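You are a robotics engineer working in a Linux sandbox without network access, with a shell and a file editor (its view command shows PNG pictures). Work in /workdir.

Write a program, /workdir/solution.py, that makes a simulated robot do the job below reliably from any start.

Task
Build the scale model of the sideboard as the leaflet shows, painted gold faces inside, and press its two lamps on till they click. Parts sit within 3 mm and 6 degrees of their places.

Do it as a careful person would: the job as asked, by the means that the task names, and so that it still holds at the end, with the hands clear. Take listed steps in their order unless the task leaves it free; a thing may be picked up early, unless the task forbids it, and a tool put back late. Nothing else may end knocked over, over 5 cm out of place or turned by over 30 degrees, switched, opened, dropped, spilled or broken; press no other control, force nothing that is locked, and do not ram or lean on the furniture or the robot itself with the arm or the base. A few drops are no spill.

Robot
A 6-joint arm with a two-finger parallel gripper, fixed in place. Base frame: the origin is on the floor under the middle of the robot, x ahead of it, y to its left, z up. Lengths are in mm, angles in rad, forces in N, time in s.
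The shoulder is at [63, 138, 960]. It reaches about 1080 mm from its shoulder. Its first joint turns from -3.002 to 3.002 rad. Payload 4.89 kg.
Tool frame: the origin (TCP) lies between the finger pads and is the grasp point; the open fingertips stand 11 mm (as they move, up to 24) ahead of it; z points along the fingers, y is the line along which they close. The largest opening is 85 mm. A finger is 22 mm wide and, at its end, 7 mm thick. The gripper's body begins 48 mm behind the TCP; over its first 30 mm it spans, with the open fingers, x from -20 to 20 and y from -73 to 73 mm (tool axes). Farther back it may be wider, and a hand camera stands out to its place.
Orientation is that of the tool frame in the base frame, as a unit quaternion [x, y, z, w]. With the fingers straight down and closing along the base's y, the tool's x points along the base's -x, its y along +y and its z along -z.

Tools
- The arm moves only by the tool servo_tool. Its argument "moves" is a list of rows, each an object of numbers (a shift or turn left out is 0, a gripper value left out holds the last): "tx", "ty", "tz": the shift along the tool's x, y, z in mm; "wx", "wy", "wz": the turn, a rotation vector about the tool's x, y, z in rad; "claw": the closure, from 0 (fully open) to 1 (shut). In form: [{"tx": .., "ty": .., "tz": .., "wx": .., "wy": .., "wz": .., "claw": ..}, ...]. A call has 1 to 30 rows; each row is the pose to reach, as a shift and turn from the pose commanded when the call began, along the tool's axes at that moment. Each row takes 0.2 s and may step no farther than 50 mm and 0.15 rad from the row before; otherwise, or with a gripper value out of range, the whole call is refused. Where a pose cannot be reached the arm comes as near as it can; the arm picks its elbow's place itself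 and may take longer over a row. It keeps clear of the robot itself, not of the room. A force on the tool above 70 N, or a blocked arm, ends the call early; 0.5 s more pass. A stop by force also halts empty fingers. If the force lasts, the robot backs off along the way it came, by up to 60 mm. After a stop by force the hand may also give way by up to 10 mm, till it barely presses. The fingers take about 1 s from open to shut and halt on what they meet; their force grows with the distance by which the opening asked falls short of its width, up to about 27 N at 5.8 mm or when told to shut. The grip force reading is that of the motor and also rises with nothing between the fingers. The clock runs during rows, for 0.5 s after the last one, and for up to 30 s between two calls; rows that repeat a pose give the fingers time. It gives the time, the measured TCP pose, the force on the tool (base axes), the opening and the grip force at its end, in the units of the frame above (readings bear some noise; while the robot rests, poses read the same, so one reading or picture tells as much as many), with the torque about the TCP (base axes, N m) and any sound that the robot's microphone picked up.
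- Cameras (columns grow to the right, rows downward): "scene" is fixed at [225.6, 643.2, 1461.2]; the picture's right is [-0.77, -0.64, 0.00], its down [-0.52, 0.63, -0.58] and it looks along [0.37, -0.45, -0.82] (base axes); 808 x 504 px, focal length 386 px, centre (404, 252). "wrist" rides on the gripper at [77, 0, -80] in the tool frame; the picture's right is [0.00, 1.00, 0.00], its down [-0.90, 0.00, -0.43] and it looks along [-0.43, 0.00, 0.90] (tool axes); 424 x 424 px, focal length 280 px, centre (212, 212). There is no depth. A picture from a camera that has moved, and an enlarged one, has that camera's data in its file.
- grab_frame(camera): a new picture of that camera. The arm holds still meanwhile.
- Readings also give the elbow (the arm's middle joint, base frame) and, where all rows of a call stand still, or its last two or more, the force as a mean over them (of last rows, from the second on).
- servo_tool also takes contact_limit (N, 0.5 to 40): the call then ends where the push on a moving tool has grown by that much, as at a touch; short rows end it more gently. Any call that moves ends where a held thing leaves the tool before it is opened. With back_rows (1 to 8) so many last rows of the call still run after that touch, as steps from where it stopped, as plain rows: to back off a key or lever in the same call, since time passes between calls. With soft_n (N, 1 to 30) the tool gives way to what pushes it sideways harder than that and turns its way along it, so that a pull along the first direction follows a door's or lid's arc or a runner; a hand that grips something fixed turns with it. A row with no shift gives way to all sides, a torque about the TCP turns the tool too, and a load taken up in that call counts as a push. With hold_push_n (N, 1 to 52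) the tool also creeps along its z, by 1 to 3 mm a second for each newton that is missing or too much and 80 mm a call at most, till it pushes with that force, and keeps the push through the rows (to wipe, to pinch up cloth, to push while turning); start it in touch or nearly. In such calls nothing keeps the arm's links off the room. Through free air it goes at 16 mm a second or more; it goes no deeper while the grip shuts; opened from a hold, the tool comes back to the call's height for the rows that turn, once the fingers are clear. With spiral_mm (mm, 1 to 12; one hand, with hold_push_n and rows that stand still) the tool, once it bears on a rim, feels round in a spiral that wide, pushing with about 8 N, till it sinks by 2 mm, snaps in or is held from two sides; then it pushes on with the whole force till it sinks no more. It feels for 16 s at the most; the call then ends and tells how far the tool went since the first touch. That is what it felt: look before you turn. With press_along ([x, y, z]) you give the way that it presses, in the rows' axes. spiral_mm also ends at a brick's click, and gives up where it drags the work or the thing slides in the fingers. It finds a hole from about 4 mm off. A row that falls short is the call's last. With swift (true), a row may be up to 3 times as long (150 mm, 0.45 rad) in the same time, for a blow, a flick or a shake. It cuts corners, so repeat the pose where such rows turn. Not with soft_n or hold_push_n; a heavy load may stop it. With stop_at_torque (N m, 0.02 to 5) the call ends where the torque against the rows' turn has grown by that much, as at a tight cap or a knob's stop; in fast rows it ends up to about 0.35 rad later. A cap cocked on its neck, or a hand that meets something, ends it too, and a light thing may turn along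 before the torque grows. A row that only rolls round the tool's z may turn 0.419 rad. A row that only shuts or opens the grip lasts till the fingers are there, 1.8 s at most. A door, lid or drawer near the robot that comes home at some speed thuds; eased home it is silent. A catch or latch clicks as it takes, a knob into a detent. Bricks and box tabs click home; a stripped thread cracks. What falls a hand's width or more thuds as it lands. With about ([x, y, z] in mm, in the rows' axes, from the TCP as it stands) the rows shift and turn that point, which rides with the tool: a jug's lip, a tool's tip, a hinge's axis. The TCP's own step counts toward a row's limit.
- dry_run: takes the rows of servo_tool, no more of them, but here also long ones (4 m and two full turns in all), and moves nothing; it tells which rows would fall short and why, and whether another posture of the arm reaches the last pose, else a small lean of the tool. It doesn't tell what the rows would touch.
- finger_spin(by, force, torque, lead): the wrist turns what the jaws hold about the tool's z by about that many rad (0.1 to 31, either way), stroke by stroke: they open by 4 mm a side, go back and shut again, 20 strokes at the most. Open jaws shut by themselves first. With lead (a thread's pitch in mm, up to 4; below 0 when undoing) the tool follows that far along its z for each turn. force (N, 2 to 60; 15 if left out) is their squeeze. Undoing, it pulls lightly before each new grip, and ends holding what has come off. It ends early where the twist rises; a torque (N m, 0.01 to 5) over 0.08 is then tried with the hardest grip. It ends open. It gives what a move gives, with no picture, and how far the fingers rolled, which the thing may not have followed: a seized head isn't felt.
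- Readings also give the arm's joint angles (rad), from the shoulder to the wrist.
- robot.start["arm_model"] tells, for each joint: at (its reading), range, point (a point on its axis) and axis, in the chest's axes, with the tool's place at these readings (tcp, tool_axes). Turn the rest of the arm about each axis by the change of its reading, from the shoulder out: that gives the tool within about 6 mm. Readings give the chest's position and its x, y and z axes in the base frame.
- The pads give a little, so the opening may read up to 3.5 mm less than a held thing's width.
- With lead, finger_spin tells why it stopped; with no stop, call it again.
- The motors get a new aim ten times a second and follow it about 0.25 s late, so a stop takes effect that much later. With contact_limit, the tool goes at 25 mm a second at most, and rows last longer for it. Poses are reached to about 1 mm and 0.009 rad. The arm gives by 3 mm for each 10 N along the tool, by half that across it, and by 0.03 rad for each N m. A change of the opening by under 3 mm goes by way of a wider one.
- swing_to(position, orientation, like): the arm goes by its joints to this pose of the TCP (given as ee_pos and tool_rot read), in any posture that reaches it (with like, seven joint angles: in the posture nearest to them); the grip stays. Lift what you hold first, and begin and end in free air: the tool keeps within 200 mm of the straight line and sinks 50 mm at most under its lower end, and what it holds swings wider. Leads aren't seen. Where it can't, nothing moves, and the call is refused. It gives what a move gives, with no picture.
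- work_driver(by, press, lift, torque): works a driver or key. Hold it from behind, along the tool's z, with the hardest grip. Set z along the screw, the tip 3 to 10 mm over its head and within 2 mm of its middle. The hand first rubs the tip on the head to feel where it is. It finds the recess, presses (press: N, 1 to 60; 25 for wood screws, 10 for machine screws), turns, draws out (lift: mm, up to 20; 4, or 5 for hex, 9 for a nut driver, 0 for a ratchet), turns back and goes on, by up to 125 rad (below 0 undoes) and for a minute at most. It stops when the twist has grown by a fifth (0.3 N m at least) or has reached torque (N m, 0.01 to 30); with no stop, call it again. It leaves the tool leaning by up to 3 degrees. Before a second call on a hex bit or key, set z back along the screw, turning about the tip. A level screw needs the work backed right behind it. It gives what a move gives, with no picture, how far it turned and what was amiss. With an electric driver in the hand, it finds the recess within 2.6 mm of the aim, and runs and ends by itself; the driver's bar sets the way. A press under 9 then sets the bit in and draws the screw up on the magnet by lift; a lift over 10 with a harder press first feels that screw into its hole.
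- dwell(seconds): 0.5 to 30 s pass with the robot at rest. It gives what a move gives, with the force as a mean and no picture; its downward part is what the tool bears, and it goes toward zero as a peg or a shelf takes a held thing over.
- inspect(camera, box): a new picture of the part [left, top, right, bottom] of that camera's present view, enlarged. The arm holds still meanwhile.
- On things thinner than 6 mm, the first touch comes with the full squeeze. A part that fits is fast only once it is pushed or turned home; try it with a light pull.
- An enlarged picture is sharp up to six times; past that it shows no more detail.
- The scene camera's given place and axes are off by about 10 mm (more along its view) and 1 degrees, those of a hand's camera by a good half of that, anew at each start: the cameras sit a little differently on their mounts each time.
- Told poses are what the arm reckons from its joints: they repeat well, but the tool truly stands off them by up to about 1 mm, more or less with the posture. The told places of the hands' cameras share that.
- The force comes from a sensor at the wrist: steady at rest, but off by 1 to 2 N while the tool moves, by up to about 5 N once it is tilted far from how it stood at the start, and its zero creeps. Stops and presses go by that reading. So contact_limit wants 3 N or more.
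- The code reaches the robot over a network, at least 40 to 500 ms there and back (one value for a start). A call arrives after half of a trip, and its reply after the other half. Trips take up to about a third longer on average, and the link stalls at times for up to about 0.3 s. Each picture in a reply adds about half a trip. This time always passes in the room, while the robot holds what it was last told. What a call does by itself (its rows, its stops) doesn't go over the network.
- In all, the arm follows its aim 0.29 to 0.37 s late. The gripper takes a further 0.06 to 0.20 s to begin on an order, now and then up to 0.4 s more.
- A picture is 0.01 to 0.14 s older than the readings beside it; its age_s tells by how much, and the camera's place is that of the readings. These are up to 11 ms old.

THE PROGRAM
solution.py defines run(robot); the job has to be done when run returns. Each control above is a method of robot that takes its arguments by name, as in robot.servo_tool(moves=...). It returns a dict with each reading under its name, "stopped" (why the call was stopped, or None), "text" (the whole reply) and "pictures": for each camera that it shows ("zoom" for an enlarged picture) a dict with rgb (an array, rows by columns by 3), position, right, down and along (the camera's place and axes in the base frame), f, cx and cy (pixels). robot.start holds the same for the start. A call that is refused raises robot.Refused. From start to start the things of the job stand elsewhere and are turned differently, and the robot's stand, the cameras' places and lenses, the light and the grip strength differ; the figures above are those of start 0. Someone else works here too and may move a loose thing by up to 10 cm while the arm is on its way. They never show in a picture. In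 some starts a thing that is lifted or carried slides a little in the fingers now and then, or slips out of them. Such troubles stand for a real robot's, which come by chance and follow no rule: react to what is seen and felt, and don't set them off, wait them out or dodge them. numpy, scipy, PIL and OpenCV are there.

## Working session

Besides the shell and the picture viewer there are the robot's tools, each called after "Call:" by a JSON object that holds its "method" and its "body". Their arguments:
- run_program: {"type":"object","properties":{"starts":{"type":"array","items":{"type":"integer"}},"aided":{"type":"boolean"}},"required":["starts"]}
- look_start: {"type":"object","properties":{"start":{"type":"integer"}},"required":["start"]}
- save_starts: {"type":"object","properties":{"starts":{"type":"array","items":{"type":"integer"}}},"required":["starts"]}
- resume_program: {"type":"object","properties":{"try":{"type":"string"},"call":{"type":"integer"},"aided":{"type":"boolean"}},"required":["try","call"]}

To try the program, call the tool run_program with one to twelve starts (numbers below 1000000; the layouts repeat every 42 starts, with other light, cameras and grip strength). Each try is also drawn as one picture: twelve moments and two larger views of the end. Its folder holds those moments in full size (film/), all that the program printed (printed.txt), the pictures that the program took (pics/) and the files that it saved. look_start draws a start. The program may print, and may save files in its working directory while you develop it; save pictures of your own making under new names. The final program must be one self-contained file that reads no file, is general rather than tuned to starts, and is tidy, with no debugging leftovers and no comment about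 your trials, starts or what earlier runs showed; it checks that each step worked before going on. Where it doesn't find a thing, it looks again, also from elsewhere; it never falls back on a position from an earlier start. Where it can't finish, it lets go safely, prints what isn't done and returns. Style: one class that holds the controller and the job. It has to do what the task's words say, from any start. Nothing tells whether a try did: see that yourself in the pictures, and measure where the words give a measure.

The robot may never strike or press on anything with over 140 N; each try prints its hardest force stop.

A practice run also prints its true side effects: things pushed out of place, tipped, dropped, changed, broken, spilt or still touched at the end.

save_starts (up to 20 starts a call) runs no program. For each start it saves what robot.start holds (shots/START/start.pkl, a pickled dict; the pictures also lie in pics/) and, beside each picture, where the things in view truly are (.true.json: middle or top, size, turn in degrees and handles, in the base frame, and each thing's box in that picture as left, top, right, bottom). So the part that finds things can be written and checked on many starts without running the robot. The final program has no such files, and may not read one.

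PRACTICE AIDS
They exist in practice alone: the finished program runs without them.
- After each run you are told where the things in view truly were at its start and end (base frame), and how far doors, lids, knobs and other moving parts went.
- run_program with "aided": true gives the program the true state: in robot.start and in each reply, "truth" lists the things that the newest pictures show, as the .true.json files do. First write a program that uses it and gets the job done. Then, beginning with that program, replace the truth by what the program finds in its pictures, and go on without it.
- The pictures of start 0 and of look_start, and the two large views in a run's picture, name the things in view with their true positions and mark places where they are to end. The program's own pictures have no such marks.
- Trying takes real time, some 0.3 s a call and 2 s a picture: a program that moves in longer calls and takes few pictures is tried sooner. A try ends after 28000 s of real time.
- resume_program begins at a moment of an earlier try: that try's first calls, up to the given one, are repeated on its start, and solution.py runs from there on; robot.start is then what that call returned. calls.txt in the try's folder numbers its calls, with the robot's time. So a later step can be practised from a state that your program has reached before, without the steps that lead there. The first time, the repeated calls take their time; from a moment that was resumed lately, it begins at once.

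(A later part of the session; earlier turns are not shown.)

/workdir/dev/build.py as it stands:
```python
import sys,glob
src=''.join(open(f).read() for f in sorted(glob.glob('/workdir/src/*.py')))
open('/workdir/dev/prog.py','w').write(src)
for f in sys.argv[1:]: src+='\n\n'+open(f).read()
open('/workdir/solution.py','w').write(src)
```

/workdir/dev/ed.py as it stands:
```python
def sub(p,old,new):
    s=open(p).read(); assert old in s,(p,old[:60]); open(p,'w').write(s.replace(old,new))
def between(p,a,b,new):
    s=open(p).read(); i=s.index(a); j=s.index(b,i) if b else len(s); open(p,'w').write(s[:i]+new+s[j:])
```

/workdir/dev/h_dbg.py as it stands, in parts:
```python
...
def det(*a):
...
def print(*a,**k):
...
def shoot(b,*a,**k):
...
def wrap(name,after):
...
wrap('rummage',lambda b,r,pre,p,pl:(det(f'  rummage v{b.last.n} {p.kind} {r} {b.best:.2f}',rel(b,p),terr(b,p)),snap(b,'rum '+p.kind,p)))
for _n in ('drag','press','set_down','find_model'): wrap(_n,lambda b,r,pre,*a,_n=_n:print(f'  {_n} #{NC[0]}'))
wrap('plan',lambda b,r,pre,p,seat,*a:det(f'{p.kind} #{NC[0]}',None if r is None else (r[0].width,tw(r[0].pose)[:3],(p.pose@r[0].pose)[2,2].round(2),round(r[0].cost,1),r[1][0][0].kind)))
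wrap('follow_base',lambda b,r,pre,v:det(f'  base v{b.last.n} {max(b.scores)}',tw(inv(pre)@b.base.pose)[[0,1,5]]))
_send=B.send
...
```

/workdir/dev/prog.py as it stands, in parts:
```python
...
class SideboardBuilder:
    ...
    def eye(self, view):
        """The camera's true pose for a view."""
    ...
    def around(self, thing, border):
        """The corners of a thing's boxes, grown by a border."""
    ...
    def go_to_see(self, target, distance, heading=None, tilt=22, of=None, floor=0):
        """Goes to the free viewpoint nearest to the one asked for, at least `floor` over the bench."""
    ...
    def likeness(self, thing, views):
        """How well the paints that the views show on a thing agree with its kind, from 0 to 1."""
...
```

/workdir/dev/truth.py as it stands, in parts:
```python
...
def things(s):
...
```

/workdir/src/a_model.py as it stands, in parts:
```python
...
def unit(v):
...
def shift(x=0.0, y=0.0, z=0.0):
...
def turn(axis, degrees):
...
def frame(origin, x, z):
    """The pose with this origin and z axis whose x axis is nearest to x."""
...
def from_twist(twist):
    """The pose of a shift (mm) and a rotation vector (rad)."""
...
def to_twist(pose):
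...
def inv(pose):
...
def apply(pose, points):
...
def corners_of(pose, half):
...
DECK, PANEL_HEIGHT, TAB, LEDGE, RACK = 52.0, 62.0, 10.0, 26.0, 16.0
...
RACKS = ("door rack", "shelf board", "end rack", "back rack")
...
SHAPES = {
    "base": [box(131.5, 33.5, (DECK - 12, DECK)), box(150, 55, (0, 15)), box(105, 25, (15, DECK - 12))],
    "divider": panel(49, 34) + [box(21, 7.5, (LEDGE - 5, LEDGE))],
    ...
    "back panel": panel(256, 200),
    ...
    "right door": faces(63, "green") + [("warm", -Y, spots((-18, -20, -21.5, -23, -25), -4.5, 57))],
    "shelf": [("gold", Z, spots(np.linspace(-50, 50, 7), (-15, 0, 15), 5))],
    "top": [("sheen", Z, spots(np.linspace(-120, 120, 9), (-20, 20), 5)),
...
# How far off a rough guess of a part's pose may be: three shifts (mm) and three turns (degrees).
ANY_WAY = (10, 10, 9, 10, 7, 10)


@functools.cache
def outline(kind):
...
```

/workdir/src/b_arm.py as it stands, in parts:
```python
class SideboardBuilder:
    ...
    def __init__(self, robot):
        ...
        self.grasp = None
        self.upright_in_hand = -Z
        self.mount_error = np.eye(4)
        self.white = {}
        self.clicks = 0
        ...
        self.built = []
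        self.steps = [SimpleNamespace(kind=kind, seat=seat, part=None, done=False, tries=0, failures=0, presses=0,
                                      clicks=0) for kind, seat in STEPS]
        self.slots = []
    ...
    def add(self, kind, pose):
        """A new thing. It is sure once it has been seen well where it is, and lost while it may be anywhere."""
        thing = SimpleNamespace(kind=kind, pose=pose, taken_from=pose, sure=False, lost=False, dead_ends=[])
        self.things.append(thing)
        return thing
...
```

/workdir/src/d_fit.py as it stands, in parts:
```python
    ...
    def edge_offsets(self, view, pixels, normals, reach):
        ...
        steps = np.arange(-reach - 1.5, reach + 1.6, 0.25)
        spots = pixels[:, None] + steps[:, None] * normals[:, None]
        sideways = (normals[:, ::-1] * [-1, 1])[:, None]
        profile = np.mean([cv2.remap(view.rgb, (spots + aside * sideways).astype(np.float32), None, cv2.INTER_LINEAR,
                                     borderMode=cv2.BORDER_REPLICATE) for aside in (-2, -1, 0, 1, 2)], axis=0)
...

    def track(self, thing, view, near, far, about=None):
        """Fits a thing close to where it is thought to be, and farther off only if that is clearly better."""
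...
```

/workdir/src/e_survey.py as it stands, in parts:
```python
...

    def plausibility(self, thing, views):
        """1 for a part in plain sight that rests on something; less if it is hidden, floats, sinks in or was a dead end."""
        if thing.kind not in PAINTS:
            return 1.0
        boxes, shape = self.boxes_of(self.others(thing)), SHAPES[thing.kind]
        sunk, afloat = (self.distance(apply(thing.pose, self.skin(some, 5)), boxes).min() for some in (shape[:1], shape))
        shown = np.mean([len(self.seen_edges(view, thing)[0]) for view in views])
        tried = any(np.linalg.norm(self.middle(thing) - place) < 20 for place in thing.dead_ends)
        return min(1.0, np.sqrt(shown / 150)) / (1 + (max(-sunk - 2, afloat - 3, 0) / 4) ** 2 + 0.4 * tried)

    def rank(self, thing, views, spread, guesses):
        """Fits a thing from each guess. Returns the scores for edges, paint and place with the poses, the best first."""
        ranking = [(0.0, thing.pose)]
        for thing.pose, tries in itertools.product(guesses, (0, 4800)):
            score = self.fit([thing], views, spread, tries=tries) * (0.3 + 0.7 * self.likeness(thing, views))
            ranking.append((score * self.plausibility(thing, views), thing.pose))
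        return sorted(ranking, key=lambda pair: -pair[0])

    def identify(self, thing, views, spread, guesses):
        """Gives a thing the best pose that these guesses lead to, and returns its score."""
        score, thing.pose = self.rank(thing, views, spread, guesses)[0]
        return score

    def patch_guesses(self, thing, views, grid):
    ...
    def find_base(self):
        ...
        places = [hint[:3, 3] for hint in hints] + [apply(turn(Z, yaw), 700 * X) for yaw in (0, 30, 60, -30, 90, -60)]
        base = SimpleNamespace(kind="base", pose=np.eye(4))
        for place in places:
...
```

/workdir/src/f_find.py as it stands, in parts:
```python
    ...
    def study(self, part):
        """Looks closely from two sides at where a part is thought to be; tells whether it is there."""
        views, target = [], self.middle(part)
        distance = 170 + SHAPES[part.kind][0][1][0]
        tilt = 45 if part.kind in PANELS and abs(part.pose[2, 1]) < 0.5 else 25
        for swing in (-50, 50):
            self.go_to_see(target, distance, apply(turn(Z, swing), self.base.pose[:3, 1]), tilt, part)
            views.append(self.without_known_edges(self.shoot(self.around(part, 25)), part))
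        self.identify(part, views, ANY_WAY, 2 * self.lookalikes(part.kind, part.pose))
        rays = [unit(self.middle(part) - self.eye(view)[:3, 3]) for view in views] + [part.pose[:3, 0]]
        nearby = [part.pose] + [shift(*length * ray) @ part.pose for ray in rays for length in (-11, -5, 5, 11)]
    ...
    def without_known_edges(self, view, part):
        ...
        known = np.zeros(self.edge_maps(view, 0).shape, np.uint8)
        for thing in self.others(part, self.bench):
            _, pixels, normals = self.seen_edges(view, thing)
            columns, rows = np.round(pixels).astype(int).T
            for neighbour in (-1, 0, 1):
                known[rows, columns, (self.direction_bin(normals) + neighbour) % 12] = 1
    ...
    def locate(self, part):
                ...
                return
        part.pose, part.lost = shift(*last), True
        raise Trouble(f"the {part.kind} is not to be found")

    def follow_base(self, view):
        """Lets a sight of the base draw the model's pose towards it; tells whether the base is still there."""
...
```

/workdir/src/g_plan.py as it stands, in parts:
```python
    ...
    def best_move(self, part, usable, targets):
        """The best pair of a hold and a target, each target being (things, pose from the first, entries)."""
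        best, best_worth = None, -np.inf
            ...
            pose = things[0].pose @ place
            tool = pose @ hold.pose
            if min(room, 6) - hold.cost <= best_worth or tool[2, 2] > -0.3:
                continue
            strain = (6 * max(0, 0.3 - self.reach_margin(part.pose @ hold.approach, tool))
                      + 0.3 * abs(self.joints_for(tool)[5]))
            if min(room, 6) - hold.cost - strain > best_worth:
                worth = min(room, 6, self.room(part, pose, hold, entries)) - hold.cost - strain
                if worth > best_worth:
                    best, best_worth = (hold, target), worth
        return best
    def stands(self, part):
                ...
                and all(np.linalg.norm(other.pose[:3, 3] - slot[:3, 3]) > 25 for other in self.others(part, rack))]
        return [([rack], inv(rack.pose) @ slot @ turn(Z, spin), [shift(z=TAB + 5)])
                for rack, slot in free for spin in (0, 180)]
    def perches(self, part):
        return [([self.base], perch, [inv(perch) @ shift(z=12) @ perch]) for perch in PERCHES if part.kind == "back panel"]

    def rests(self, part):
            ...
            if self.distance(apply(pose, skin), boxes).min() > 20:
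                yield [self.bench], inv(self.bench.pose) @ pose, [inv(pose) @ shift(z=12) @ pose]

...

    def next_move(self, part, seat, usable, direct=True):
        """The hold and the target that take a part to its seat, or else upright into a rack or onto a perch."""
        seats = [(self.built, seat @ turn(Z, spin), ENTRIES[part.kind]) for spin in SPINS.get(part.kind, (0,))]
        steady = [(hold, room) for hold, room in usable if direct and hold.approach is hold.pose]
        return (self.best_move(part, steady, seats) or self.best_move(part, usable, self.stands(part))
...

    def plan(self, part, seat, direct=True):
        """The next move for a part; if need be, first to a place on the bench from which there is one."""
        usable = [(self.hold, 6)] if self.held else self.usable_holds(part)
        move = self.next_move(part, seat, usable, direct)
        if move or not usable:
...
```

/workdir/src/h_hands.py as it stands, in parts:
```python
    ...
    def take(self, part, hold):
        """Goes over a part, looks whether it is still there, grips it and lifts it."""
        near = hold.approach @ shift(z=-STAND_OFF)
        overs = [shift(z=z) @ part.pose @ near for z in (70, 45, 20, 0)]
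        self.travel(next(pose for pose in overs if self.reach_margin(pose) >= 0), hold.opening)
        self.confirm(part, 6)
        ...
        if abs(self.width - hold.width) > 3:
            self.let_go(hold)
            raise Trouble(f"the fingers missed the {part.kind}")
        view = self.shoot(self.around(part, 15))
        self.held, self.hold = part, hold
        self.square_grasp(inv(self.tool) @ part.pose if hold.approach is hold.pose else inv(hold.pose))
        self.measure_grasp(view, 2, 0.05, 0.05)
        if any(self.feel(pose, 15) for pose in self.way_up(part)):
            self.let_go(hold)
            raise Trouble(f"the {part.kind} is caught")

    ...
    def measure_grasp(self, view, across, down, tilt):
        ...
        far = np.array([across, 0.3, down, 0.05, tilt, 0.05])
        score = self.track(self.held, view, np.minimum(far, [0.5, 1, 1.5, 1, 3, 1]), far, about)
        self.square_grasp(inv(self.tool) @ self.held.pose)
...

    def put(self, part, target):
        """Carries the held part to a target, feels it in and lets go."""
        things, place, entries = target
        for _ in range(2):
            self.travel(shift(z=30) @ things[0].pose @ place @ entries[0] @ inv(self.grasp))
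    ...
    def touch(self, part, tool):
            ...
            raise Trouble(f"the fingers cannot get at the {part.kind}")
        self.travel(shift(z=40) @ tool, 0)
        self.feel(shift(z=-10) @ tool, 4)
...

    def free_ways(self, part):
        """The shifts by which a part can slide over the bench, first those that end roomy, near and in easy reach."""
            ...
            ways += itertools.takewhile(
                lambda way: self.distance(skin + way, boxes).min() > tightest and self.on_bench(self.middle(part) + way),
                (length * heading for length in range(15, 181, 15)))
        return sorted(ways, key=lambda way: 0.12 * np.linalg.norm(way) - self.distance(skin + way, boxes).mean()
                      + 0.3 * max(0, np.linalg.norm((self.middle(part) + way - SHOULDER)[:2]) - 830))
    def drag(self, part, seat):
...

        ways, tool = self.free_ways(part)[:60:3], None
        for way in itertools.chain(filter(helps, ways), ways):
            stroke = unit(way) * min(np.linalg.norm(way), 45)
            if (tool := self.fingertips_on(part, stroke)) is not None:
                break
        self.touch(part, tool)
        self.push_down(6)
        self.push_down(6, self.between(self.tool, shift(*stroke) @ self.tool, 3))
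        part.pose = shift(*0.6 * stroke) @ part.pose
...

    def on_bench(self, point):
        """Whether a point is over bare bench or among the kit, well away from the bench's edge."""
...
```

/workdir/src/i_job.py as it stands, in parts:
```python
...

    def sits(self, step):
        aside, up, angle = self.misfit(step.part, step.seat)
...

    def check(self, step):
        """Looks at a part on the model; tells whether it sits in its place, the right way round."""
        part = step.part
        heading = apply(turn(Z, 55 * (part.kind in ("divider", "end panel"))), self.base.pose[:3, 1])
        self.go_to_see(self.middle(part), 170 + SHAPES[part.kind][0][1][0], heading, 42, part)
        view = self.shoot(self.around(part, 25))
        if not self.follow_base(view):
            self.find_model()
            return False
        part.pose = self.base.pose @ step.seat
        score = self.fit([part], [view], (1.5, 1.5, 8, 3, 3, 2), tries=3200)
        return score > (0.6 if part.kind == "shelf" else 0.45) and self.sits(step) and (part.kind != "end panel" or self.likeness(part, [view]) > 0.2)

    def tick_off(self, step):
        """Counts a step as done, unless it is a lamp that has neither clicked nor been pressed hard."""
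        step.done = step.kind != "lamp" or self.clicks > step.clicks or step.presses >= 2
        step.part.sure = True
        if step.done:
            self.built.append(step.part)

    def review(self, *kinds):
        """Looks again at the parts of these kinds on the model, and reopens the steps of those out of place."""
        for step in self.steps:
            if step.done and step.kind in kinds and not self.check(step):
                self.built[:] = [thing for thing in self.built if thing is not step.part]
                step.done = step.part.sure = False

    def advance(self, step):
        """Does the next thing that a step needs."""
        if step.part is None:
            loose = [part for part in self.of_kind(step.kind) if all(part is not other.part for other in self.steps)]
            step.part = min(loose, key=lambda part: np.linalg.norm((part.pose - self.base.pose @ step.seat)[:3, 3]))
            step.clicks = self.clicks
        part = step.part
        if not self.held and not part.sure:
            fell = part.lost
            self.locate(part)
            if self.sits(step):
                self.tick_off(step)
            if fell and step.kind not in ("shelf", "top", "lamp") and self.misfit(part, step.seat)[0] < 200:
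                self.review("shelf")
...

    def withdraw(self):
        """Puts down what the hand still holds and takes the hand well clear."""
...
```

```bash
cd /workdir
python3 - <<'E'
import sys
sys.path.insert(0,'dev')
from ed import *
# ---- model
sub('src/a_model.py','''    "shelf": [("gold", Z, spots(np.linspace(-50, 50, 7), (-15, 0, 15), 5))],''',
'''    "shelf": [("gold", side * Z, spots(np.linspace(-50, 50, 7), (-15, 0, 15), 2.5 + 2.5 * side)) for side in (1, -1)],''')
# ---- arm
sub('src/b_arm.py','''        self.upright_in_hand = -Z
''','''        self.upright_in_hand = -Z
        self.fumbles = 0
''')
sub('src/b_arm.py','''tries=0, failures=0, presses=0,
                                      clicks=0) for''','''tries=0, failures=0, checks=0,
                                      clicks=0) for''')
sub('src/b_arm.py','''sure=False, lost=False, dead_ends=[])''','''sure=False, lost=False,
                                dead_ends=[], failed_holds=[])''')
# ---- fit
between('src/d_fit.py','    def track(self',None,'''    def track(self, things, view, near, far, about=None, tries=3200):
        """Fits things close to where they are thought to be, and farther off only if that is clearly better."""
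        starts, results = [thing.pose for thing in things], []
        for spread, count, bonus in ((near, 0, 0.06), (far, tries, 0)):
            for thing, thing.pose in zip(things, starts):
                pass
            score = self.fit(things, [view], spread, about, count)
            results.append((score + bonus, score, [thing.pose for thing in things]))
        _, score, poses = max(results, key=lambda result: result[0])
        for thing, pose in zip(things, poses):
            thing.pose = pose
        return score
''')
sub('src/d_fit.py','''            for thing, thing.pose in zip(things, starts):
                pass
''','''            for thing, pose in zip(things, starts):
                thing.pose = pose
''')
sub('src/d_fit.py','''        spots = pixels[:, None] + steps''','''        line = pixels[:, None] + steps''')
sub('src/d_fit.py','(spots + aside * sideways)','(line + aside * sideways)')
sub('src/h_hands.py','self.track(self.held, view,','self.track([self.held], view,')
# ---- survey: dead ends only order the ranking
between('src/e_survey.py','    def plausibility(self','    def identify(self','''    def plausibility(self, thing, views):
        """1 for a part in plain sight that rests on something; less if it is hidden, floats or sinks in."""
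        if thing.kind not in PAINTS:
            return 1.0
        boxes, shape = self.boxes_of(self.others(thing)), SHAPES[thing.kind]
        sunk, afloat = (self.distance(apply(thing.pose, self.skin(some, 5)), boxes).min() for some in (shape[:1], shape))
        shown = np.mean([len(self.seen_edges(view, thing)[0]) for view in views])
        return min(1.0, np.sqrt(shown / 150)) / (1 + (max(-sunk - 2, afloat - 3, 0) / 4) ** 2)

    def rank(self, thing, views, spread, guesses):
        """Fits a thing from each guess. Returns the scores for edges, paint and place with the poses, the best first.

        A place where the fingers have found nothing to work on ranks lower than its score.
        """
        ranking = [(0.0, 0.0, thing.pose)]
        for thing.pose, tries in itertools.product(guesses, (0, 4800)):
            score = self.fit([thing], views, spread, tries=tries) * (0.3 + 0.7 * self.likeness(thing, views))
            score *= self.plausibility(thing, views)
            tried = sum(np.linalg.norm(self.middle(thing) - place) < 12 for place in thing.dead_ends)
            ranking.append((score / (1 + 0.3 * tried), score, thing.pose))
        return [row[1:] for row in sorted(ranking, key=lambda row: -row[0])]

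''')
sub('src/e_survey.py','''        base = SimpleNamespace(kind="base", pose=np.eye(4))''','''        base = SimpleNamespace(kind="base", pose=np.eye(4), dead_ends=[])''')
# ---- find
sub('src/f_find.py','''            views.append(self.without_known_edges(self.shoot(self.around(part, 25)), part))
        self.identify(part, views, ANY_WAY, 2 * self.lookalikes(part.kind, part.pose))
''','''            views.append(self.without_known_edges(self.look(self.around(part, 25)), part))
        slid = [part.pose @ shift(share * half_length) for share in (-0.45, -0.3, -0.15, 0.15, 0.3, 0.45)]
        self.identify(part, views, ANY_WAY, 2 * self.lookalikes(part.kind, part.pose) + slid * (part.kind != "lamp"))
''')
sub('src/f_find.py','''        views, target = [], self.middle(part)
        distance = 170 + SHAPES[part.kind][0][1][0]
''','''        views, target, half_length = [], self.middle(part), SHAPES[part.kind][0][1][0]
''')
sub('src/f_find.py','self.go_to_see(target, distance, apply','self.go_to_see(target, 170 + half_length, apply')
sub('src/f_find.py','''        for thing in self.others(part, self.bench):
            _, pixels, normals = self.seen_edges(view, thing)
            columns''','''        for thing in self.others(part, self.bench):
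            with self.imagined(part, shift(z=-1000)):
                _, pixels, normals = self.seen_edges(view, thing)
            columns''')
sub('src/f_find.py','''        part.pose, part.lost = shift(*last), True
''','''        part.pose, part.lost, part.dead_ends = shift(*last), True, []
''')
between('src/f_find.py','    def follow_base(self',None,'''    def sight_base(self, view):
        """How well a view bears out the base, and the twist by which the base seems to have moved."""
        before = self.base.pose
        score = self.track([self.base], view, UNMOVED, (6, 6, 0.05, 0.01, 0.01, 2))
        move, self.base.pose = to_twist(inv(before) @ self.base.pose), before
        return score, move

    def move_model(self, twist):
        motion = self.base.pose @ from_twist(twist) @ inv(self.base.pose)
        for thing in self.built:
            thing.pose = motion @ thing.pose

    def follow_base(self, view):
        """Lets a sight of the base draw the model's pose a little towards it; tells whether it seems unmoved."""
        if len(self.seen_edges(view, self.base)[0]) < 60:
            return True
        score, move = self.sight_base(view)
        steady = np.linalg.norm(move[:2]) < 1.6 and abs(move[5]) < 0.012
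        if steady and score > 0.58:
            self.move_model(move / 2)
        return steady and score > 0.35

    def find_model(self):
        """Takes a good look at the whole model, which may have been moved, and finds it again."""
        self.go_to_see(self.middle(self.base), 330, self.base.pose[:3, 1], 20, floor=200)
        wide = self.shoot()
        if self.sight_base(wide)[0] < 0.5:
            self.track(self.built, wide, UNMOVED, (110, 110, 0.05, 0.01, 0.01, 30), tries=24000)
        score, move = self.sight_base(self.shoot(self.around(self.base, 10)))
        if score < 0.25:
            raise Trouble("the model is not where it was")
        self.move_model(move)

    def look(self, points):
        """A picture of these points, by which the model's pose is also kept up to date."""
        view = self.shoot(points)
        if not self.follow_base(view):
            self.find_model()
        return view

''')
sub('src/a_model.py','''ANY_WAY = (10, 10, 9, 10, 7, 10)
''','''ANY_WAY = (10, 10, 9, 10, 7, 10)
# The same for the model, as long as nothing has moved it.
UNMOVED = (0.6, 0.6, 0.05, 0.01, 0.01, 0.3)
''')
# ---- plan
sub('src/g_plan.py','''            tool = pose @ hold.pose
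            if min(room, 6) - hold.cost <= best_worth or tool[2, 2] > -0.3:
                continue
            strain = (6 * max(0, 0.3 - self.reach_margin(part.pose @ hold.approach, tool))
                      + 0.3 * abs(self.joints_for(tool)[5]))
            if min(room, 6) - hold.cost - strain > best_worth:
                worth = min(room, 6, self.room(part, pose, hold, entries)) - hold.cost - strain
''','''            tool = pose @ hold.pose
            cost = hold.cost + 2 * sum(failed is hold for failed in part.failed_holds)
            if min(room, 6) - cost <= best_worth or tool[2, 2] > -0.3:
                continue
            cost += 6 * max(0, 0.3 - self.reach_margin(part.pose @ hold.approach, tool))
            cost += 0.3 * abs(self.joints_for(tool)[5])
            if min(room, 6) - cost > best_worth:
                worth = min(room, 6, self.room(part, pose, hold, entries)) - cost
''')
sub('src/g_plan.py','def next_move(self, part, seat, usable, direct=True):','def next_move(self, part, seat, usable):')
sub('src/g_plan.py','if direct and hold.approach is hold.pose]','if hold.approach is hold.pose]')
sub('src/g_plan.py','def plan(self, part, seat, direct=True):','def plan(self, part, seat):')
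sub('src/g_plan.py','self.next_move(part, seat, usable, direct)','self.next_move(part, seat, usable)')
# ---- hands
sub('src/h_hands.py','''        near = hold.approach @ shift(z=-STAND_OFF)
''','''        near = hold.approach @ shift(z=-STAND_OFF)
        part.failed_holds.append(hold)
''')
sub('src/h_hands.py','''            self.let_go(hold)
            raise Trouble(f"the fingers missed the {part.kind}")
        view = self.shoot(self.around(part, 15))
        self.held, self.hold = part, hold
''','''            self.let_go(hold)
            self.give_up_place(part)
            raise Trouble(f"the fingers missed the {part.kind}")
        view = self.shoot(self.around(part, 15))
        self.held, self.hold, self.fumbles = part, part.failed_holds.pop(), 0
''')
sub('src/h_hands.py','''            self.let_go(hold)
            raise Trouble(f"the {part.kind} is caught")
''','''            self.let_go(hold)
            part.failed_holds.append(hold)
            raise Trouble(f"the {part.kind} is caught")

    def give_up_place(self, part):
        """Notes that the fingers found nothing to work on; from the second time on, the part may be anywhere."""
        part.dead_ends.append(self.middle(part))
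        part.sure, part.lost = False, len(part.dead_ends) > 1
''')
between('src/h_hands.py','    def put(self, part, target):','    def free_ways(self','''    def bring_in(self, part, goal, entries, hole):
        """Takes the held part by its entries to its goal and tells whether it got there; else it backs out again."""
        if not self.aim(goal @ entries[0]):
            raise Trouble(f"something is in the way of the {part.kind}")
        way_back = [self.tool]
        for entry in entries[1:]:
            if self.feel(goal @ entry @ inv(self.grasp), 6):
                break
            way_back.insert(0, self.tool)
        else:
            aimed = not hole or len(entries) == 1 or self.aim(goal @ entries[-1])
            if aimed and self.push_home(part, goal, hole):
                return True
        for pose in way_back:
            self.feel(pose, 15)
        return False

    def put(self, part, target):
        """Carries the held part to a target, feels it in and lets go."""
        def go_over():
            self.travel(shift(z=30) @ thing.pose @ place @ entries[0] @ inv(self.grasp))
            self.watch_grasp(14)

        thing, place, entries = target
        go_over()
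        if thing is self.base and not self.follow_base(self.shoot()):
            self.find_model()
            go_over()
        hole = part.kind != "shelf" and thing is not self.bench and place[2, 2] > 0.9
        for aside in ((0, 0), (1, 0), (-1, 0), (0, -1)):
            if self.bring_in(part, thing.pose @ place @ shift(*aside), entries, hole):
                return self.let_go(self.hold)
        raise Trouble(f"the {part.kind} does not go in")

    def lower_to_bench(self):
        """Takes the held part, however it is held, to a free spot well inside the bench and lowers it till it touches."""
        part, bench = self.held, self.bench.pose[2, 3]
        boxes, cloud = self.boxes_of(self.others(part, self.bench)), self.loaded_cloud(self.hold.opening)
        drop = bench - apply(self.tool, cloud[0])[:, 2].min()
        for spot in sorted(self.bare_spots, key=lambda spot: 0.2 * np.linalg.norm(spot - self.middle(part))
                           - min(self.depth_in_bench(spot), 60)):
            tool = shift(*(spot - self.middle(part))[:2], drop + 1) @ self.tool
            over = shift(z=35) @ tool
            if self.reach_margin(tool, over) > 0 and self.clearance(tool, cloud, boxes) > 25:
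                self.travel(over)
                return self.feel(shift(z=-8) @ tool, 5)
        raise Trouble(f"there is no room to put the {part.kind} down")

    def set_down(self):
        self.lower_to_bench()
        self.let_go(self.hold)

    def regrip(self):
        """Stands a pinched panel on the bench and, with a light grip, pushes it back square between the pads."""
        self.lower_to_bench()
        self.grasp = inv(self.hold.pose)
        self.set_width(3.5)
        self.feel(shift(z=self.bench.pose[2, 3] + TAB - 1 - self.held.pose[2, 3]) @ self.tool, 30)
        self.set_width(0)
        self.measure_grasp(self.shoot(self.around(self.held, 15)), 6, 0.05, 0.05)
        self.feel(shift(z=35) @ self.tool, 15)

    # ------------------------------------------------------------------ working with the fingertips

    def fingertips_on(self, part, aside, way):
        """The tool pose with the shut fingertips on a part, aside from its middle, and room to go along a way."""
        skin = apply(part.pose, self.skin(SHAPES[part.kind], 3))
        point = self.middle(part) + aside
        point[2] = skin[np.linalg.norm(skin[:, :2] - point[:2], axis=1) < 13, 2].max()
        boxes, cloud = self.boxes_of(self.others(part)), self.hand_cloud(0)
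        pads = np.concatenate([corners_of(*pad) for pad in hand_boxes(0)[:2]])
        for lean, yaw, roll in itertools.product((0, 15, 28, 40, 50), range(0, 360, 15), range(0, 360, 90)):
            tool = frame(np.zeros(3), apply(turn(Z, yaw), self.outward(point)), -Z) @ turn(Y, lean) @ turn(Z, roll)
            tips = apply(tool, pads)
            tool = shift(*point - tips[tips[:, 2] < tips[:, 2].min() + 0.1].mean(0)) @ tool
            tools = [tool, shift(z=40) @ tool, shift(*way) @ tool]
            if self.reach_margin(*tools) > 0 and all(self.clearance(probe, cloud, boxes) > 2 for probe in tools):
                return tool
        return None

    def touch(self, tool):
        """Lowers the shut fingertips to a pose and a little past it; returns how far above it they came to rest."""
        self.travel(shift(z=25) @ tool, 0)
        self.feel(shift(z=-6) @ tool, 4)
        return self.tool[2, 3] - tool[2, 3]

    def feel_seated(self, part, seat):
        """Feels at both ends whether a part stands as high as it does in its seat, and presses what stands proud."""
        part.pose, lamp = self.base.pose @ seat, part.kind == "lamp"
        for share in (0,) if lamp else (-0.5, 0.5):
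            tool = self.fingertips_on(part, share * SHAPES[part.kind][0][1][0] * part.pose[:3, 0], np.zeros(3))
            if tool is None:
                continue
            proud = self.touch(tool)
            if -2.5 < proud < 8 and (lamp or proud > 1.5):
                self.push_down(35 if lamp else 10)
                self.feel(shift(z=12) @ self.tool, 15)
                proud = self.touch(tool)
            self.feel(shift(z=25) @ self.tool, 15)
            if abs(proud) > 2.5:
                return False
        return True

''')
sub('src/h_hands.py','''.min() > tightest and self.on_bench(self.middle(part) + way),
                (length''','''.min() > tightest
                and self.depth_in_bench(self.middle(part) + way) > -10,
                (length''')
sub('src/h_hands.py','''        ways, tool = self.free_ways(part)[:60:3], None
        for way in itertools.chain(filter(helps, ways), ways):
            stroke = unit(way) * min(np.linalg.norm(way), 45)
            if (tool := self.fingertips_on(part, stroke)) is not None:
                break
        self.touch(part, tool)
        self.push_down(6)
''','''        ways, part.sure = self.free_ways(part)[:60:3], False
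        for way in itertools.chain(filter(helps, ways), ways):
            stroke = unit(way) * min(np.linalg.norm(way), 45)
            if (tool := self.fingertips_on(part, -stroke / 5, stroke)) is not None:
                break
        else:
            self.give_up_place(part)
            raise Trouble(f"the fingers cannot get at the {part.kind}")
        if abs(self.touch(tool)) > 4:
            self.give_up_place(part)
            raise Trouble(f"the {part.kind} does not lie as it seemed to")
        self.push_down(6)
''')
between('src/h_hands.py','    def on_bench(self',None,'''    def depth_in_bench(self, point):
        """How far a point lies inside the part of the bench that is known to be well away from its edge."""
        safe = np.array(self.bare_spots + [thing.pose[:3, 3] for thing in self.of_kind("base", *RACKS)])[:, :2]
        return cv2.pointPolygonTest(cv2.convexHull(safe.astype(np.float32)), tuple(map(float, point[:2])), True)

''')
# targets name one thing
sub('src/g_plan.py','each target being (things, pose from the first, entries)','each target being (thing, pose from that thing, entries)')
sub('src/g_plan.py','''            things, place, entries = target
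            pose = things[0].pose @ place''','''            thing, place, entries = target
            pose = thing.pose @ place''')
sub('src/g_plan.py','return [([rack], inv','return [(rack, inv')
sub('src/g_plan.py','return [([self.base], perch','return [(self.base, perch')
sub('src/g_plan.py','yield [self.bench], inv','yield self.bench, inv')
sub('src/g_plan.py','seats = [(self.built, seat','seats = [(self.base, seat')
# ---- job
between('src/i_job.py','    def sits(self','    def withdraw(self','''    def check(self, step):
        """Tells whether a part sits in its place, the right way round: by its click, by sight or else by touch."""
        part = step.part
        part.pose = self.base.pose @ step.seat
        if part.kind == "lamp" and self.clicks > step.clicks:
            return True
        heading = apply(turn(Z, 55 * (part.kind in ("divider", "end panel"))), self.base.pose[:3, 1])
        self.go_to_see(self.middle(part), 170 + SHAPES[part.kind][0][1][0], heading, 42, part)
        view = self.look(self.around(part, 25))
        part.pose = self.base.pose @ step.seat
        score = self.track([part], view, (0.8, 0.8, 0.6, 2, 2, 1), (1.5, 1.5, 8, 3, 3, 2))
        aside, up, angle = self.misfit(part, step.seat)
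        if score < 0.3 or (part.kind == "end panel" and self.likeness(part, [view]) < 0.2):
            return False
        plain = part.kind not in ("shelf", "lamp") and score > 0.5 and aside < 2.6 and abs(up) < 2 and angle < 4.5
        return plain or self.feel_seated(part, step.seat)

    def review(self):
        """Feels whether the parts put in so far are still in place, and reopens the steps of those that are not."""
        for step in self.steps:
            if step.done and not self.feel_seated(step.part, step.seat):
                self.built = [thing for thing in self.built if thing is not step.part]
                step.done = step.part.sure = False

    def move_part(self, step):
        """Takes a step's part to its seat, or one move nearer to it."""
        part = step.part
        if self.held and self.fumbles > 1:
            return self.set_down()
        if self.held and self.hold.width < 10 and part.pose[2, 2] > 0.99:
            self.regrip()
        move = self.plan(part, step.seat)
        if move is None:
            return self.set_down() if self.held else self.drag(part, step.seat)
        hold, target = move
        step.checks = 0
        if not self.held:
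            step.meddled |= self.middle(part)[2] > self.base.pose[2, 3] + DECK and self.misfit(part, np.eye(4))[0] < 160
            self.take(part, hold)
        self.put(part, target)

    def advance(self, step):
        """Does the next thing that a step needs."""
        if step.part is None:
            loose = [part for part in self.of_kind(step.kind) if all(part is not other.part for other in self.steps)]
            step.part = min(loose, key=lambda part: np.linalg.norm((part.pose - self.base.pose @ step.seat)[:3, 3]))
            step.clicks = self.clicks
        part = step.part
        at_seat = not self.held and not part.lost and self.misfit(part, step.seat)[0] < 15
        if at_seat and step.checks < (2 if part.sure else 1):
            part.sure = False
            part.sure = self.check(step)
            step.checks += 1
            if part.sure:
                self.built.append(part)
                step.done = True
                if step.meddled and part.kind not in ("top", "lamp"):
                    self.review()
        elif self.held or part.sure:
            self.move_part(step)
        else:
            self.locate(part)

    def build(self):
        """Works through the leaflet; a step that goes wrong is taken up from how things then are."""
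        while step := next((step for step in self.steps if not step.done), None):
            step.tries += 1
            if step.tries > 60 or step.failures > 14:
                raise Trouble(f"the {step.kind} could not be put in its place")
            try:
                self.advance(step)
            except Trouble as trouble:
                print(f"{trouble}; trying again")
                step.failures += 1
                self.fumbles += 1
                with contextlib.suppress(Trouble):
                    self.feel(shift(z=30) @ self.tool, 15)

''')
sub('src/b_arm.py','''                                      clicks=0) for''','''                                      clicks=0, meddled=False) for''')
# ---- dev hooks
sub('dev/h_dbg.py',"for _n in ('drag','press','set_down','find_model')","wrap('touch',lambda b,r,pre,t:det(f'  touch #{NC[0]} {r:.1f}',b.reading['force']))\nwrap('feel_seated',lambda b,r,pre,p,s:(det if r else print)(f'  felt {p.kind} {r}'))\nfor _n in ('drag','regrip','review','set_down','find_model')")
sub('dev/h_dbg.py',"r[1][0][0].kind","r[1][0].kind")
sub('dev/h_dbg.py',"wrap('follow_base',lambda b,r,pre,v:det(f'  base v{b.last.n} {max(b.scores)}'","wrap('follow_base',lambda b,r,pre,v:det(f'  base v{b.last.n} {r} {max(b.scores)}'")
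E
python3 dev/build.py dev/h_dbg.py; python3 dev/replay.py 020_start5 28 | tail -5; cat dev/h_drop.py
```

```text
# dev only: lets parts fall on purpose, to exercise the recovery
DROP_P={'divider':0.3,'end panel':0.5,'shelf':0.5,'back panel':0.0,'left door':0.4,'right door':0.4,'top':0.5,'lamp':0.6}
_rng=[None]; _due=[None]; _done=set()
_take=B.take
def take(b,part,hold):
    if _rng[0] is None: _rng[0]=np.random.default_rng(int(abs(b.mount_error[0,3])*1e6)+SEED)
    _due[0]=None
    _take(b,part,hold)
    if id(part) not in _done and _rng[0].random()<DROP_P[part.kind]:
        _done.add(id(part)); _due[0]=int(_rng[0].integers(1,22))
B.take=take
_ph=B.push_home
def push_home(b,*a): _due[0]=None; return _ph(b,*a)
B.push_home=push_home
_ga=Rob.__getattr__
_bb=[None]
def ga(s,n):
    g=_ga(s,n)
    if n!='servo_tool': return g
    def h(moves,**k):
        if _due[0] is not None:
            if _due[0]<len(moves):
                i=_due[0]; _due[0]=None; w=s.last_w
                moves=[dict(m) for m in moves[:i+3]]
                for m in moves[i:]: m['claw']=max(0.0,1-(w+9)/85.3)
                g(moves=moves,**k); det('  (injected)')
                r=g(moves=[dict(claw=1.0)]); r['stopped']='the held thing left the tool'; return r
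            _due[0]-=len(moves)
        r=g(moves=moves,**k); s.last_w=r['width']; return r
    return h
Rob.__getattr__=ga
SEED=0
```

```bash
cd /workdir; python3 - <<'E'
import sys
sys.path.insert(0,'dev')
from ed import *
sub('src/i_job.py','''        move = self.plan(part, step.seat)
        if move is None:''','''        x, y, z = apply(inv(self.base.pose), self.middle(part))
        step.meddled |= not self.held and abs(x) < 150 and abs(y) < 55 and z > DECK
        move = self.plan(part, step.seat)
        if move is None:''')
sub('src/i_job.py','''            step.meddled |= self.middle(part)[2] > self.base.pose[2, 3] + DECK and self.misfit(part, np.eye(4))[0] < 160
''','')
sub('src/h_hands.py','''        self.travel(shift(z=25) @ tool, 0)''','''        self.travel(shift(z=40) @ tool, 0)''')
sub('src/h_hands.py','''            self.feel(shift(z=25) @ self.tool, 15)
            if abs''','''            self.feel(shift(z=30) @ self.tool, 15)
            if abs''')
sub('src/h_hands.py','''                self.feel(shift(z=12) @ self.tool, 15)
''','')
E
python3 dev/build.py dev/h_dbg.py; python3 dev/replay.py 020_start5 28; tail -12 /tmp/rep/detail.txt | cut -c1-150; cat dev/mkres.py; python3 dev/mkres.py runs/025_start17 84
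```

```text
 pre v20 0.52 [432. 11.1 7.3 -116.3 88.2]
 grasp v21 #49 0.50 [-0.2 0.2 0.2] true-est [0.1 -0.3 1.5] tilt 87/88
 grasp v22 #52 0.47 [-0.8 0.6 1.] true-est [0.3 -1.2 2.] tilt 1/1
 base v23 True 0.8 [0.2 -0.1 0.]
 grasp v24 #55 0.58 [-0.8 0.5 0.7] true-est [0.2 -0.9 1.2] tilt 3/3
 grasp v25 #57 0.57 [-0.7 0.5 0.7] true-est [0.1 -1.1 1.4] tilt 2/3
 grasp v26 #59 0.58 [-0.8 0.5 0.7] true-est [0.2 -0.7 1.8] tilt 2/3
 home divider #60 True [-0.9 2.1 -0.4 2.6 -0.1 -0.2]
 base v27 True 0.9 [-0. 0.1 0.]
 seated divider v27 True [0.73, 0.72] [0.2 -0.1 0.5] true-est [0. 0.5 0.] tilt 0/0 t 0
end panel #65 (5, ([0. , 0. , 64.4]), (-1.0), 0.0, 'base')
 pre v28 0.72 [229.6 84.5 15.9 89.6 0.1]
# usage: mkres.py rundir viewnumber  -> dev/h_res.py (restores the builder's state at that picture)
import sys,pickle,base64,zlib
d=pickle.load(open(f'/workdir/runs/{sys.argv[1]}/log.pkl','rb'))
st=[l for l in d['log'] if l['n']==int(sys.argv[2])][0]['state']
p=d['start']['pictures']['wrist'] if 'wrist' in d['start']['pictures'] else d['wrist0']
import numpy as np
def plain(o):
    if isinstance(o,np.ndarray): return ('nd',o.tolist())
    if isinstance(o,np.generic): return o.item()
    if isinstance(o,dict): return {k:plain(v) for k,v in o.items()}
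    if isinstance(o,list): return [plain(v) for v in o]
    if isinstance(o,tuple): return tuple(plain(v) for v in o)
    if type(o).__name__=='SimpleNamespace': return ('ns',plain(vars(o)))
    return o
st['wrist']={k:(v if k!='rgb' else v.shape) for k,v in p.items()}; st['n']=int(sys.argv[2])
open('/workdir/dev/h_res.py','w').write('import base64,zlib,pickle\nRES=pickle.loads(zlib.decompress(base64.b64decode(%r)))\n'%base64.b64encode(zlib.compress(pickle.dumps(plain(st)))))
print('call',st['call'],'held',st['held'],'built',st['built'])Traceback (most recent call last):
  File "/workdir/dev/mkres.py", line 3, in <module>
    d=pickle.load(open(f'/workdir/runs/{sys.argv[1]}/log.pkl','rb'))
                  ~~~~^^^^^^^^^^^^^^^^^^^^^^^^^^^^^^^^^^^^^^^^^^^^^
FileNotFoundError: [Errno 2] No such file or directory: '/workdir/runs/runs/025_start17/log.pkl'
```

```bash
cd /workdir; python3 dev/mkres.py 025_start17 84; cat > dev/x1.py <<'E'
def experiment(b):
    b.steps[2].part=b.held
    try:
        b.fumbles=1
        while not b.steps[4].done:
            step=next(s for s in b.steps if not s.done)
            try: b.advance(step)
            except Trouble as t:
                print(t); step.failures+=1; b.fumbles+=1
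                if step.failures>4: break
                b.feel(shift(z=30)@b.tool,15)
        b.review()
    finally: b.withdraw()
E
python3 dev/build.py dev/h_res.py dev/h_dbg.py dev/x1.py
```

```text
call 239 held [12] built [1, 19, 11]
```

Call:
{"method": "resume_program", "body": {"try": "025_start17", "call": 239, "aided": true}}

```text
start 17: the program ran to its end; ended at 1051 s after 164 calls; force stops 0; side effects: none; picture: runs/026_start17/film.png
truly, at the start (base frame, mm): model end panel middle [861.0, 242.0, 782.0], turned 45.0 degrees; model end panel middle [949.0, 154.0, 782.0], turned -135.0 degrees; model divider middle [879.0, -13.0, 747.0], turned 32.0 degrees; model shelf middle [790.0, 145.0, 757.0], turned 44.0 degrees; model shelf middle [845.0, 79.0, 757.0], turned 50.0 degrees; long model panel middle [732.0, 435.0, 782.0], turned -45.0 degrees; left-hand model door middle [470.0, 554.0, 782.0], turned -45.0 degrees; left-hand model door middle [480.0, 657.0, 782.0], turned -45.0 degrees; right-hand model door middle [399.0, 625.0, 782.0], turned -45.0 degrees; right-hand model door middle [547.0, 590.0, 782.0], turned -45.0 degrees; model top middle [551.0, 273.0, 751.0], turned -40.0 degrees; model lamp middle [588.0, 692.0, 784.0], turned 71.0 degrees; model lamp middle [406.0, 428.0, 784.0], turned -92.0 degrees
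truly, at the end (base frame, mm): model end panel middle [553.0, 430.0, 818.0], turned -135.0 degrees; model end panel middle [727.0, 256.0, 818.0], turned 46.0 degrees; model divider middle [640.0, 343.0, 818.0], turned -135.0 degrees; model shelf middle [597.0, 387.0, 820.0], turned 135.0 degrees; model shelf middle [684.0, 299.0, 820.0], turned 135.0 degrees; long model panel middle [732.0, 435.0, 782.0], turned -45.0 degrees; left-hand model door middle [470.0, 554.0, 782.0], turned -45.0 degrees; left-hand model door middle [480.0, 657.0, 782.0], turned -45.0 degrees; right-hand model door middle [399.0, 625.0, 782.0], turned -45.0 degrees; right-hand model door middle [547.0, 590.0, 782.0], turned -45.0 degrees; model top middle [551.0, 273.0, 751.0], turned -40.0 degrees; model lamp middle [588.0, 692.0, 784.0], turned 71.0 degrees; model lamp middle [406.0, 428.0, 784.0], turned -92.0 degrees; model base middle [640.0, 343.0, 766.0], turned -45.0 degrees
 regrip #246
something is in the way of the end panel
 set_down #255
 study v89 end panel False 0.07 [-355.7 -76.8 2.4 -89.2 2.6] true-est [-0.5 -34.7 -23.6] tilt 98/3
 review #401
JUDGE 0.0 0.1 0.1 1.5 0.7 108.8 185.9 309.0 252.1 365.4 154.1 355.5 208.2
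t 1050.7 cpu 62 calls 403 pics 117
```

```bash
cd /workdir; cut -c1-150 runs/026_start17/detail.txt | grep -v " id " | head -80; sed -n 238,256p runs/026_start17/calls.txt | cut -c1-200
```

```text
 grasp v85 #245 0.06 [0. -0. -0.] true-est [-5. -9.6 -8.7] tilt 18/1
 regrip #246
end panel #246 (5, ([0. , 0. , 64.4]), (-1.0), 0.0, 'base')
 grasp v86 #248 0.48 [0. 0.5 -0.] true-est [-5.7 -0.7 -8.6] tilt 4/0
 base v87 True 0.8 [-0.1 0. 0.]
something is in the way of the end panel
 set_down #255
 base v88 True 0.8 [0. 0. 0.]
 base v89 True 0.8 [0. 0. 0.]
 study v89 end panel False 0.07 [-355.7 -76.8 2.4 -89.2 2.6] true-est [-0.5 -34.7 -23.6] tilt 98/3
 rummage v93 end panel True 0.74 [-363.4 -76.6 11. 90. 99.1] true-est [-0.3 -1.2 -1.] tilt 98/99
 base v94 True 0.49 [0. 0. 0.]
 base v95 True 0.49 [0. 0. 0.]
 study v95 end panel True 0.77 [-363.1 -76.8 11.5 90.1 98.7] true-est [-0.1 -0.6 -0.7] tilt 98/99
end panel #274 ((49.0), ([ 0., -19., 35.]), (-0.83), 4.2, 'base')
 pre v96 0.67 [-362.8 -76.6 11.4 90.1 98.7]
 pre v97 0.68 [-363.9 -76.4 11.4 90.3 98.7]
 grasp v98 #282 0.59 [0.4 -0.1 0.1] true-est [-0.4 -0.5 -1.2] tilt 98/99
 grasp v99 #286 0.78 [-1.2 0.8 1.3] true-est [0.2 -1.1 2.2] tilt 1/1
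 base v100 True 0.75 [-0. 0. -0.]
 grasp v101 #289 0.73 [-1.2 0.8 1.1] true-est [-0.2 -0.3 1.9] tilt 1/0
 home end panel #290 True [-0. -0.1 -0.8 -0. 0.2 0.2]
 base v102 True 0.88 [-0.1 -0.1 0.]
 seated end panel v102 True [0.74, 0.78] [0.4 -0.2 0.9] true-est [-0. -1. 1.] tilt 0/0 t 813.5
shelf #295 (45, ([0. , 0. , 15.5]), (-1.0), -9.8, 'base')
 pre v103 0.65 [245.3 -35.3 13.9 -91.5 0.1]
 pre v104 0.75 [245.6 -35.3 13.9 -91.4 0.1]
 grasp v105 #304 0.73 [-0.2 -0. 0.3] true-est [-0.6 0.1 2.4] tilt 0/0
 grasp v106 #308 0.80 [0.1 -1.1 0.1] true-est [0.2 -0.1 1.] tilt 18/18
 base v107 True 0.8 [0. -0. -0.]
 grasp v108 #311 0.77 [0.1 -0.9 -0.] true-est [-0.1 0.1 1.] tilt 18/18
 home shelf #316 True [0.5 0.1 -0.7 0.1 -0.2 0.]
 base v109 True 0.78 [0.1 -0. -0.]
 touch #325 -0.0 [-0.3, -0.8, 0.6]
 touch #328 0.1 [0.3, 0.2, 0.4]
 felt shelf True
 seated shelf v109 True [0.85, 0.87] [0. 0. 0.] true-est [0.9 0.1 0.3] tilt 0/0 t 878.5
shelf #329 (45, ([0. , 0. , 15.5]), (-1.0), -9.8, 'base')
 pre v110 0.70 [332. -42.3 13.6 -84.8 0.2]
 pre v111 0.76 [332. -42.7 13.6 -84.7 0.2]
 grasp v112 #336 0.77 [-0.7 -0.4 0.] true-est [-0.8 0.1 2.7] tilt 0/0
 grasp v113 #339 0.78 [-1. 0.8 0.3] true-est [-0.1 -0.2 1.1] tilt 19/19
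 base v114 True 0.78 [0. 0.1 -0.]
 grasp v115 #342 0.80 [-1.1 1. 0.2] true-est [0. -0.1 1.1] tilt 18/18
 home shelf #347 True [0.1 0.2 -0.2 -0.1 -0. 0.1]
 base v116 True 0.74 [-0.1 -0. 0.]
 touch #354 0.2 [0.1, 0.6, -0.1]
 touch #357 0.1 [0.3, -0.1, 0.1]
 felt shelf True
 seated shelf v116 True [0.86, 0.84] [0. -0. 0.] true-est [0. 0. 0.3] tilt 0/0 t 930.0
 touch #362 0.0 [0.0, -0.4, 0.0]
 touch #368 -0.1 [0.4, -0.2, -0.2]
 felt divider True
 touch #373 0.0 [-0.3, -0.1, 0.0]
 touch #376 -0.1 [0.1, -0.2, 0.0]
 felt end panel True
 touch #381 -0.1 [0.5, 0.2, -0.3]
 touch #384 0.0 [-0.3, -0.4, -0.3]
 felt end panel True
 touch #389 0.0 [0.5, 0.5, -0.1]
 touch #392 0.2 [0.1, -0.3, 0.2]
 felt shelf True
 touch #397 0.0 [0.6, 0.5, 0.3]
 touch #400 -0.1 [0.5, -0.4, -0.1]
 felt shelf True
 review #401
JUDGE 0.0 0.1 0.1 1.5 0.7 108.8 185.9 309.0 252.1 365.4 154.1 355.5 208.2
t 1050.7 cpu 62 calls 403 pics 117
238 659.9 s inspect
239 660.2 s grab_frame
240 665.2 s servo_tool
241 666.6 s servo_tool
242 667.5 s servo_tool
243 669.1 s servo_tool
244 670.1 s servo_tool
245 670.2 s inspect
246 672.6 s servo_tool
247 677.5 s servo_tool
248 677.5 s inspect
249 677.9 s grab_frame
250 680.3 s servo_tool
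251 682.2 s servo_tool
252 687.0 s servo_tool
253 689.1 s servo_tool
254 690.2 s servo_tool
255 692.6 s servo_tool
256 695.5 s servo_tool
```

```bash
cd /workdir; python3 - <<'E'
import sys
sys.path.insert(0,'dev')
from ed import *
between('src/h_hands.py','    def regrip(self):','    # ------------------------------------------------------------------ working with','''    def regrip(self):
        """Stands a pinched panel on the bench, lets it settle between the loosened pads and grips it anew."""
        self.lower_to_bench()
        self.grasp = inv(self.hold.pose)
        self.set_width(11)
        self.feel(shift(z=self.bench.pose[2, 3] + TAB - self.held.pose[2, 3]) @ self.tool, 6)
        self.set_width(0)
        self.measure_grasp(self.shoot(self.around(self.held, 15)), 12, 0.05, 0.05)
        self.feel(shift(z=35) @ self.tool, 15)

''')
E
cat > dev/x1.py <<'E'
def experiment(b):
    b.steps[2].part=b.held
    try:
        b.fumbles=1
        while not b.steps[2].done:
            step=next(s for s in b.steps if not s.done)
            try: b.advance(step)
            except Trouble as t:
                print(t); step.failures+=1; b.fumbles+=1
                if step.failures>1: break
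                b.feel(shift(z=30)@b.tool,15)
    finally: b.withdraw()
E
python3 dev/build.py dev/h_res.py dev/h_dbg.py dev/x1.py
```

```text
(no output)
```

Call:
{"method": "resume_program", "body": {"try": "025_start17", "call": 239, "aided": true}}

```text
start 17: the program ran to its end; ended at 785 s after 45 calls; force stops 0; side effects: none; picture: runs/027_start17/film.png
truly, at the start (base frame, mm): model end panel middle [861.0, 242.0, 782.0], turned 45.0 degrees; model end panel middle [949.0, 154.0, 782.0], turned -135.0 degrees; model divider middle [879.0, -13.0, 747.0], turned 32.0 degrees; model shelf middle [790.0, 145.0, 757.0], turned 44.0 degrees; model shelf middle [845.0, 79.0, 757.0], turned 50.0 degrees; long model panel middle [732.0, 435.0, 782.0], turned -45.0 degrees; left-hand model door middle [470.0, 554.0, 782.0], turned -45.0 degrees; left-hand model door middle [480.0, 657.0, 782.0], turned -45.0 degrees; right-hand model door middle [399.0, 625.0, 782.0], turned -45.0 degrees; right-hand model door middle [547.0, 590.0, 782.0], turned -45.0 degrees; model top middle [551.0, 273.0, 751.0], turned -40.0 degrees; model lamp middle [588.0, 692.0, 784.0], turned 71.0 degrees; model lamp middle [406.0, 428.0, 784.0], turned -92.0 degrees
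truly, at the end (base frame, mm): model end panel middle [553.0, 430.0, 818.0], turned -135.0 degrees; model end panel middle [727.0, 256.0, 818.0], turned 45.0 degrees; model divider middle [640.0, 343.0, 818.0], turned -135.0 degrees; model shelf middle [789.0, 145.0, 757.0], turned 44.0 degrees; model shelf middle [845.0, 79.0, 757.0], turned 50.0 degrees; long model panel middle [732.0, 435.0, 782.0], turned -45.0 degrees; left-hand model door middle [470.0, 554.0, 782.0], turned -45.0 degrees; left-hand model door middle [480.0, 657.0, 782.0], turned -45.0 degrees; right-hand model door middle [399.0, 625.0, 782.0], turned -45.0 degrees; right-hand model door middle [547.0, 590.0, 782.0], turned -45.0 degrees; model top middle [551.0, 273.0, 751.0], turned -40.0 degrees; model lamp middle [588.0, 692.0, 784.0], turned 71.0 degrees; model lamp middle [406.0, 428.0, 784.0], turned -92.0 degrees; model base middle [640.0, 343.0, 766.0], turned -45.0 degrees
 LOST #246 end panel w5 at [-340. -73. 45.]
 study v91 end panel True 0.77 [-339.1 -66.4 11.5 88.3 98.4] true-est [-0.1 -0.5 -0.7] tilt 98/98
JUDGE 0.0 0.1 0.1 316.4 196.5 108.8 185.9 309.0 252.1 365.4 154.1 355.5 208.2
t 784.8 cpu 47 calls 284 pics 99
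```

```bash
cd /workdir; cut -c1-150 runs/027_start17/detail.txt | grep -v " id " | head -20
```

```text
 grasp v85 #245 0.01 [0. 0. 0.] true-est [ 7.1 21.6 -30.7] tilt 98/0
 LOST #246 end panel w5 at [-340. -73. 45.]
the end panel slipped out of the fingers
 rummage v89 end panel True 0.73 [-339.6 -66.3 10.7 88.2 99.] true-est [-0.2 -1.4 -1.3] tilt 98/99
 base v90 True 0.55 [0. 0. -0.]
 base v91 True 0.55 [0. 0. -0.]
 study v91 end panel True 0.77 [-339.1 -66.4 11.5 88.3 98.4] true-est [-0.1 -0.5 -0.7] tilt 98/98
end panel #260 ((49.0), ([ 0., -19., 35.]), (-0.83), 4.2, 'base')
 pre v92 0.68 [-339. -66.1 11.5 88.3 98.4]
 pre v93 0.71 [-338.6 -66.1 11.5 88.2 98.4]
 grasp v94 #268 0.59 [-0.9 0.6 -0.3] true-est [-0.1 -0.6 -0.1] tilt 98/98
 grasp v95 #272 0.59 [-1. 0.7 0.5] true-est [-0.3 -1.5 1.8] tilt 0/1
 base v96 True 0.75 [-0.1 0.1 -0.]
 grasp v97 #275 0.56 [-1.1 0.7 0.4] true-est [-0.8 -1. 1.1] tilt 0/0
 #277 it sank and bears again, or is held from two sides; the commanded pose is now the w=49.3 
 home end panel #277 True [-0.2 0.5 -0.4 1.2 0.1 -1.1]
 base v98 True 0.89 [0.1 0. 0.]
 seated end panel v98 True [0.74, 0.75] [0.1 -0.2 0.5] true-est [-0.3 -0.6 1.] tilt 0/0 t 780.3
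JUDGE 0.0 0.1 0.1 316.4 196.5 108.8 185.9 309.0 252.1 365.4 154.1 355.5 208.2
t 784.8 cpu 47 calls 284 pics 99
```

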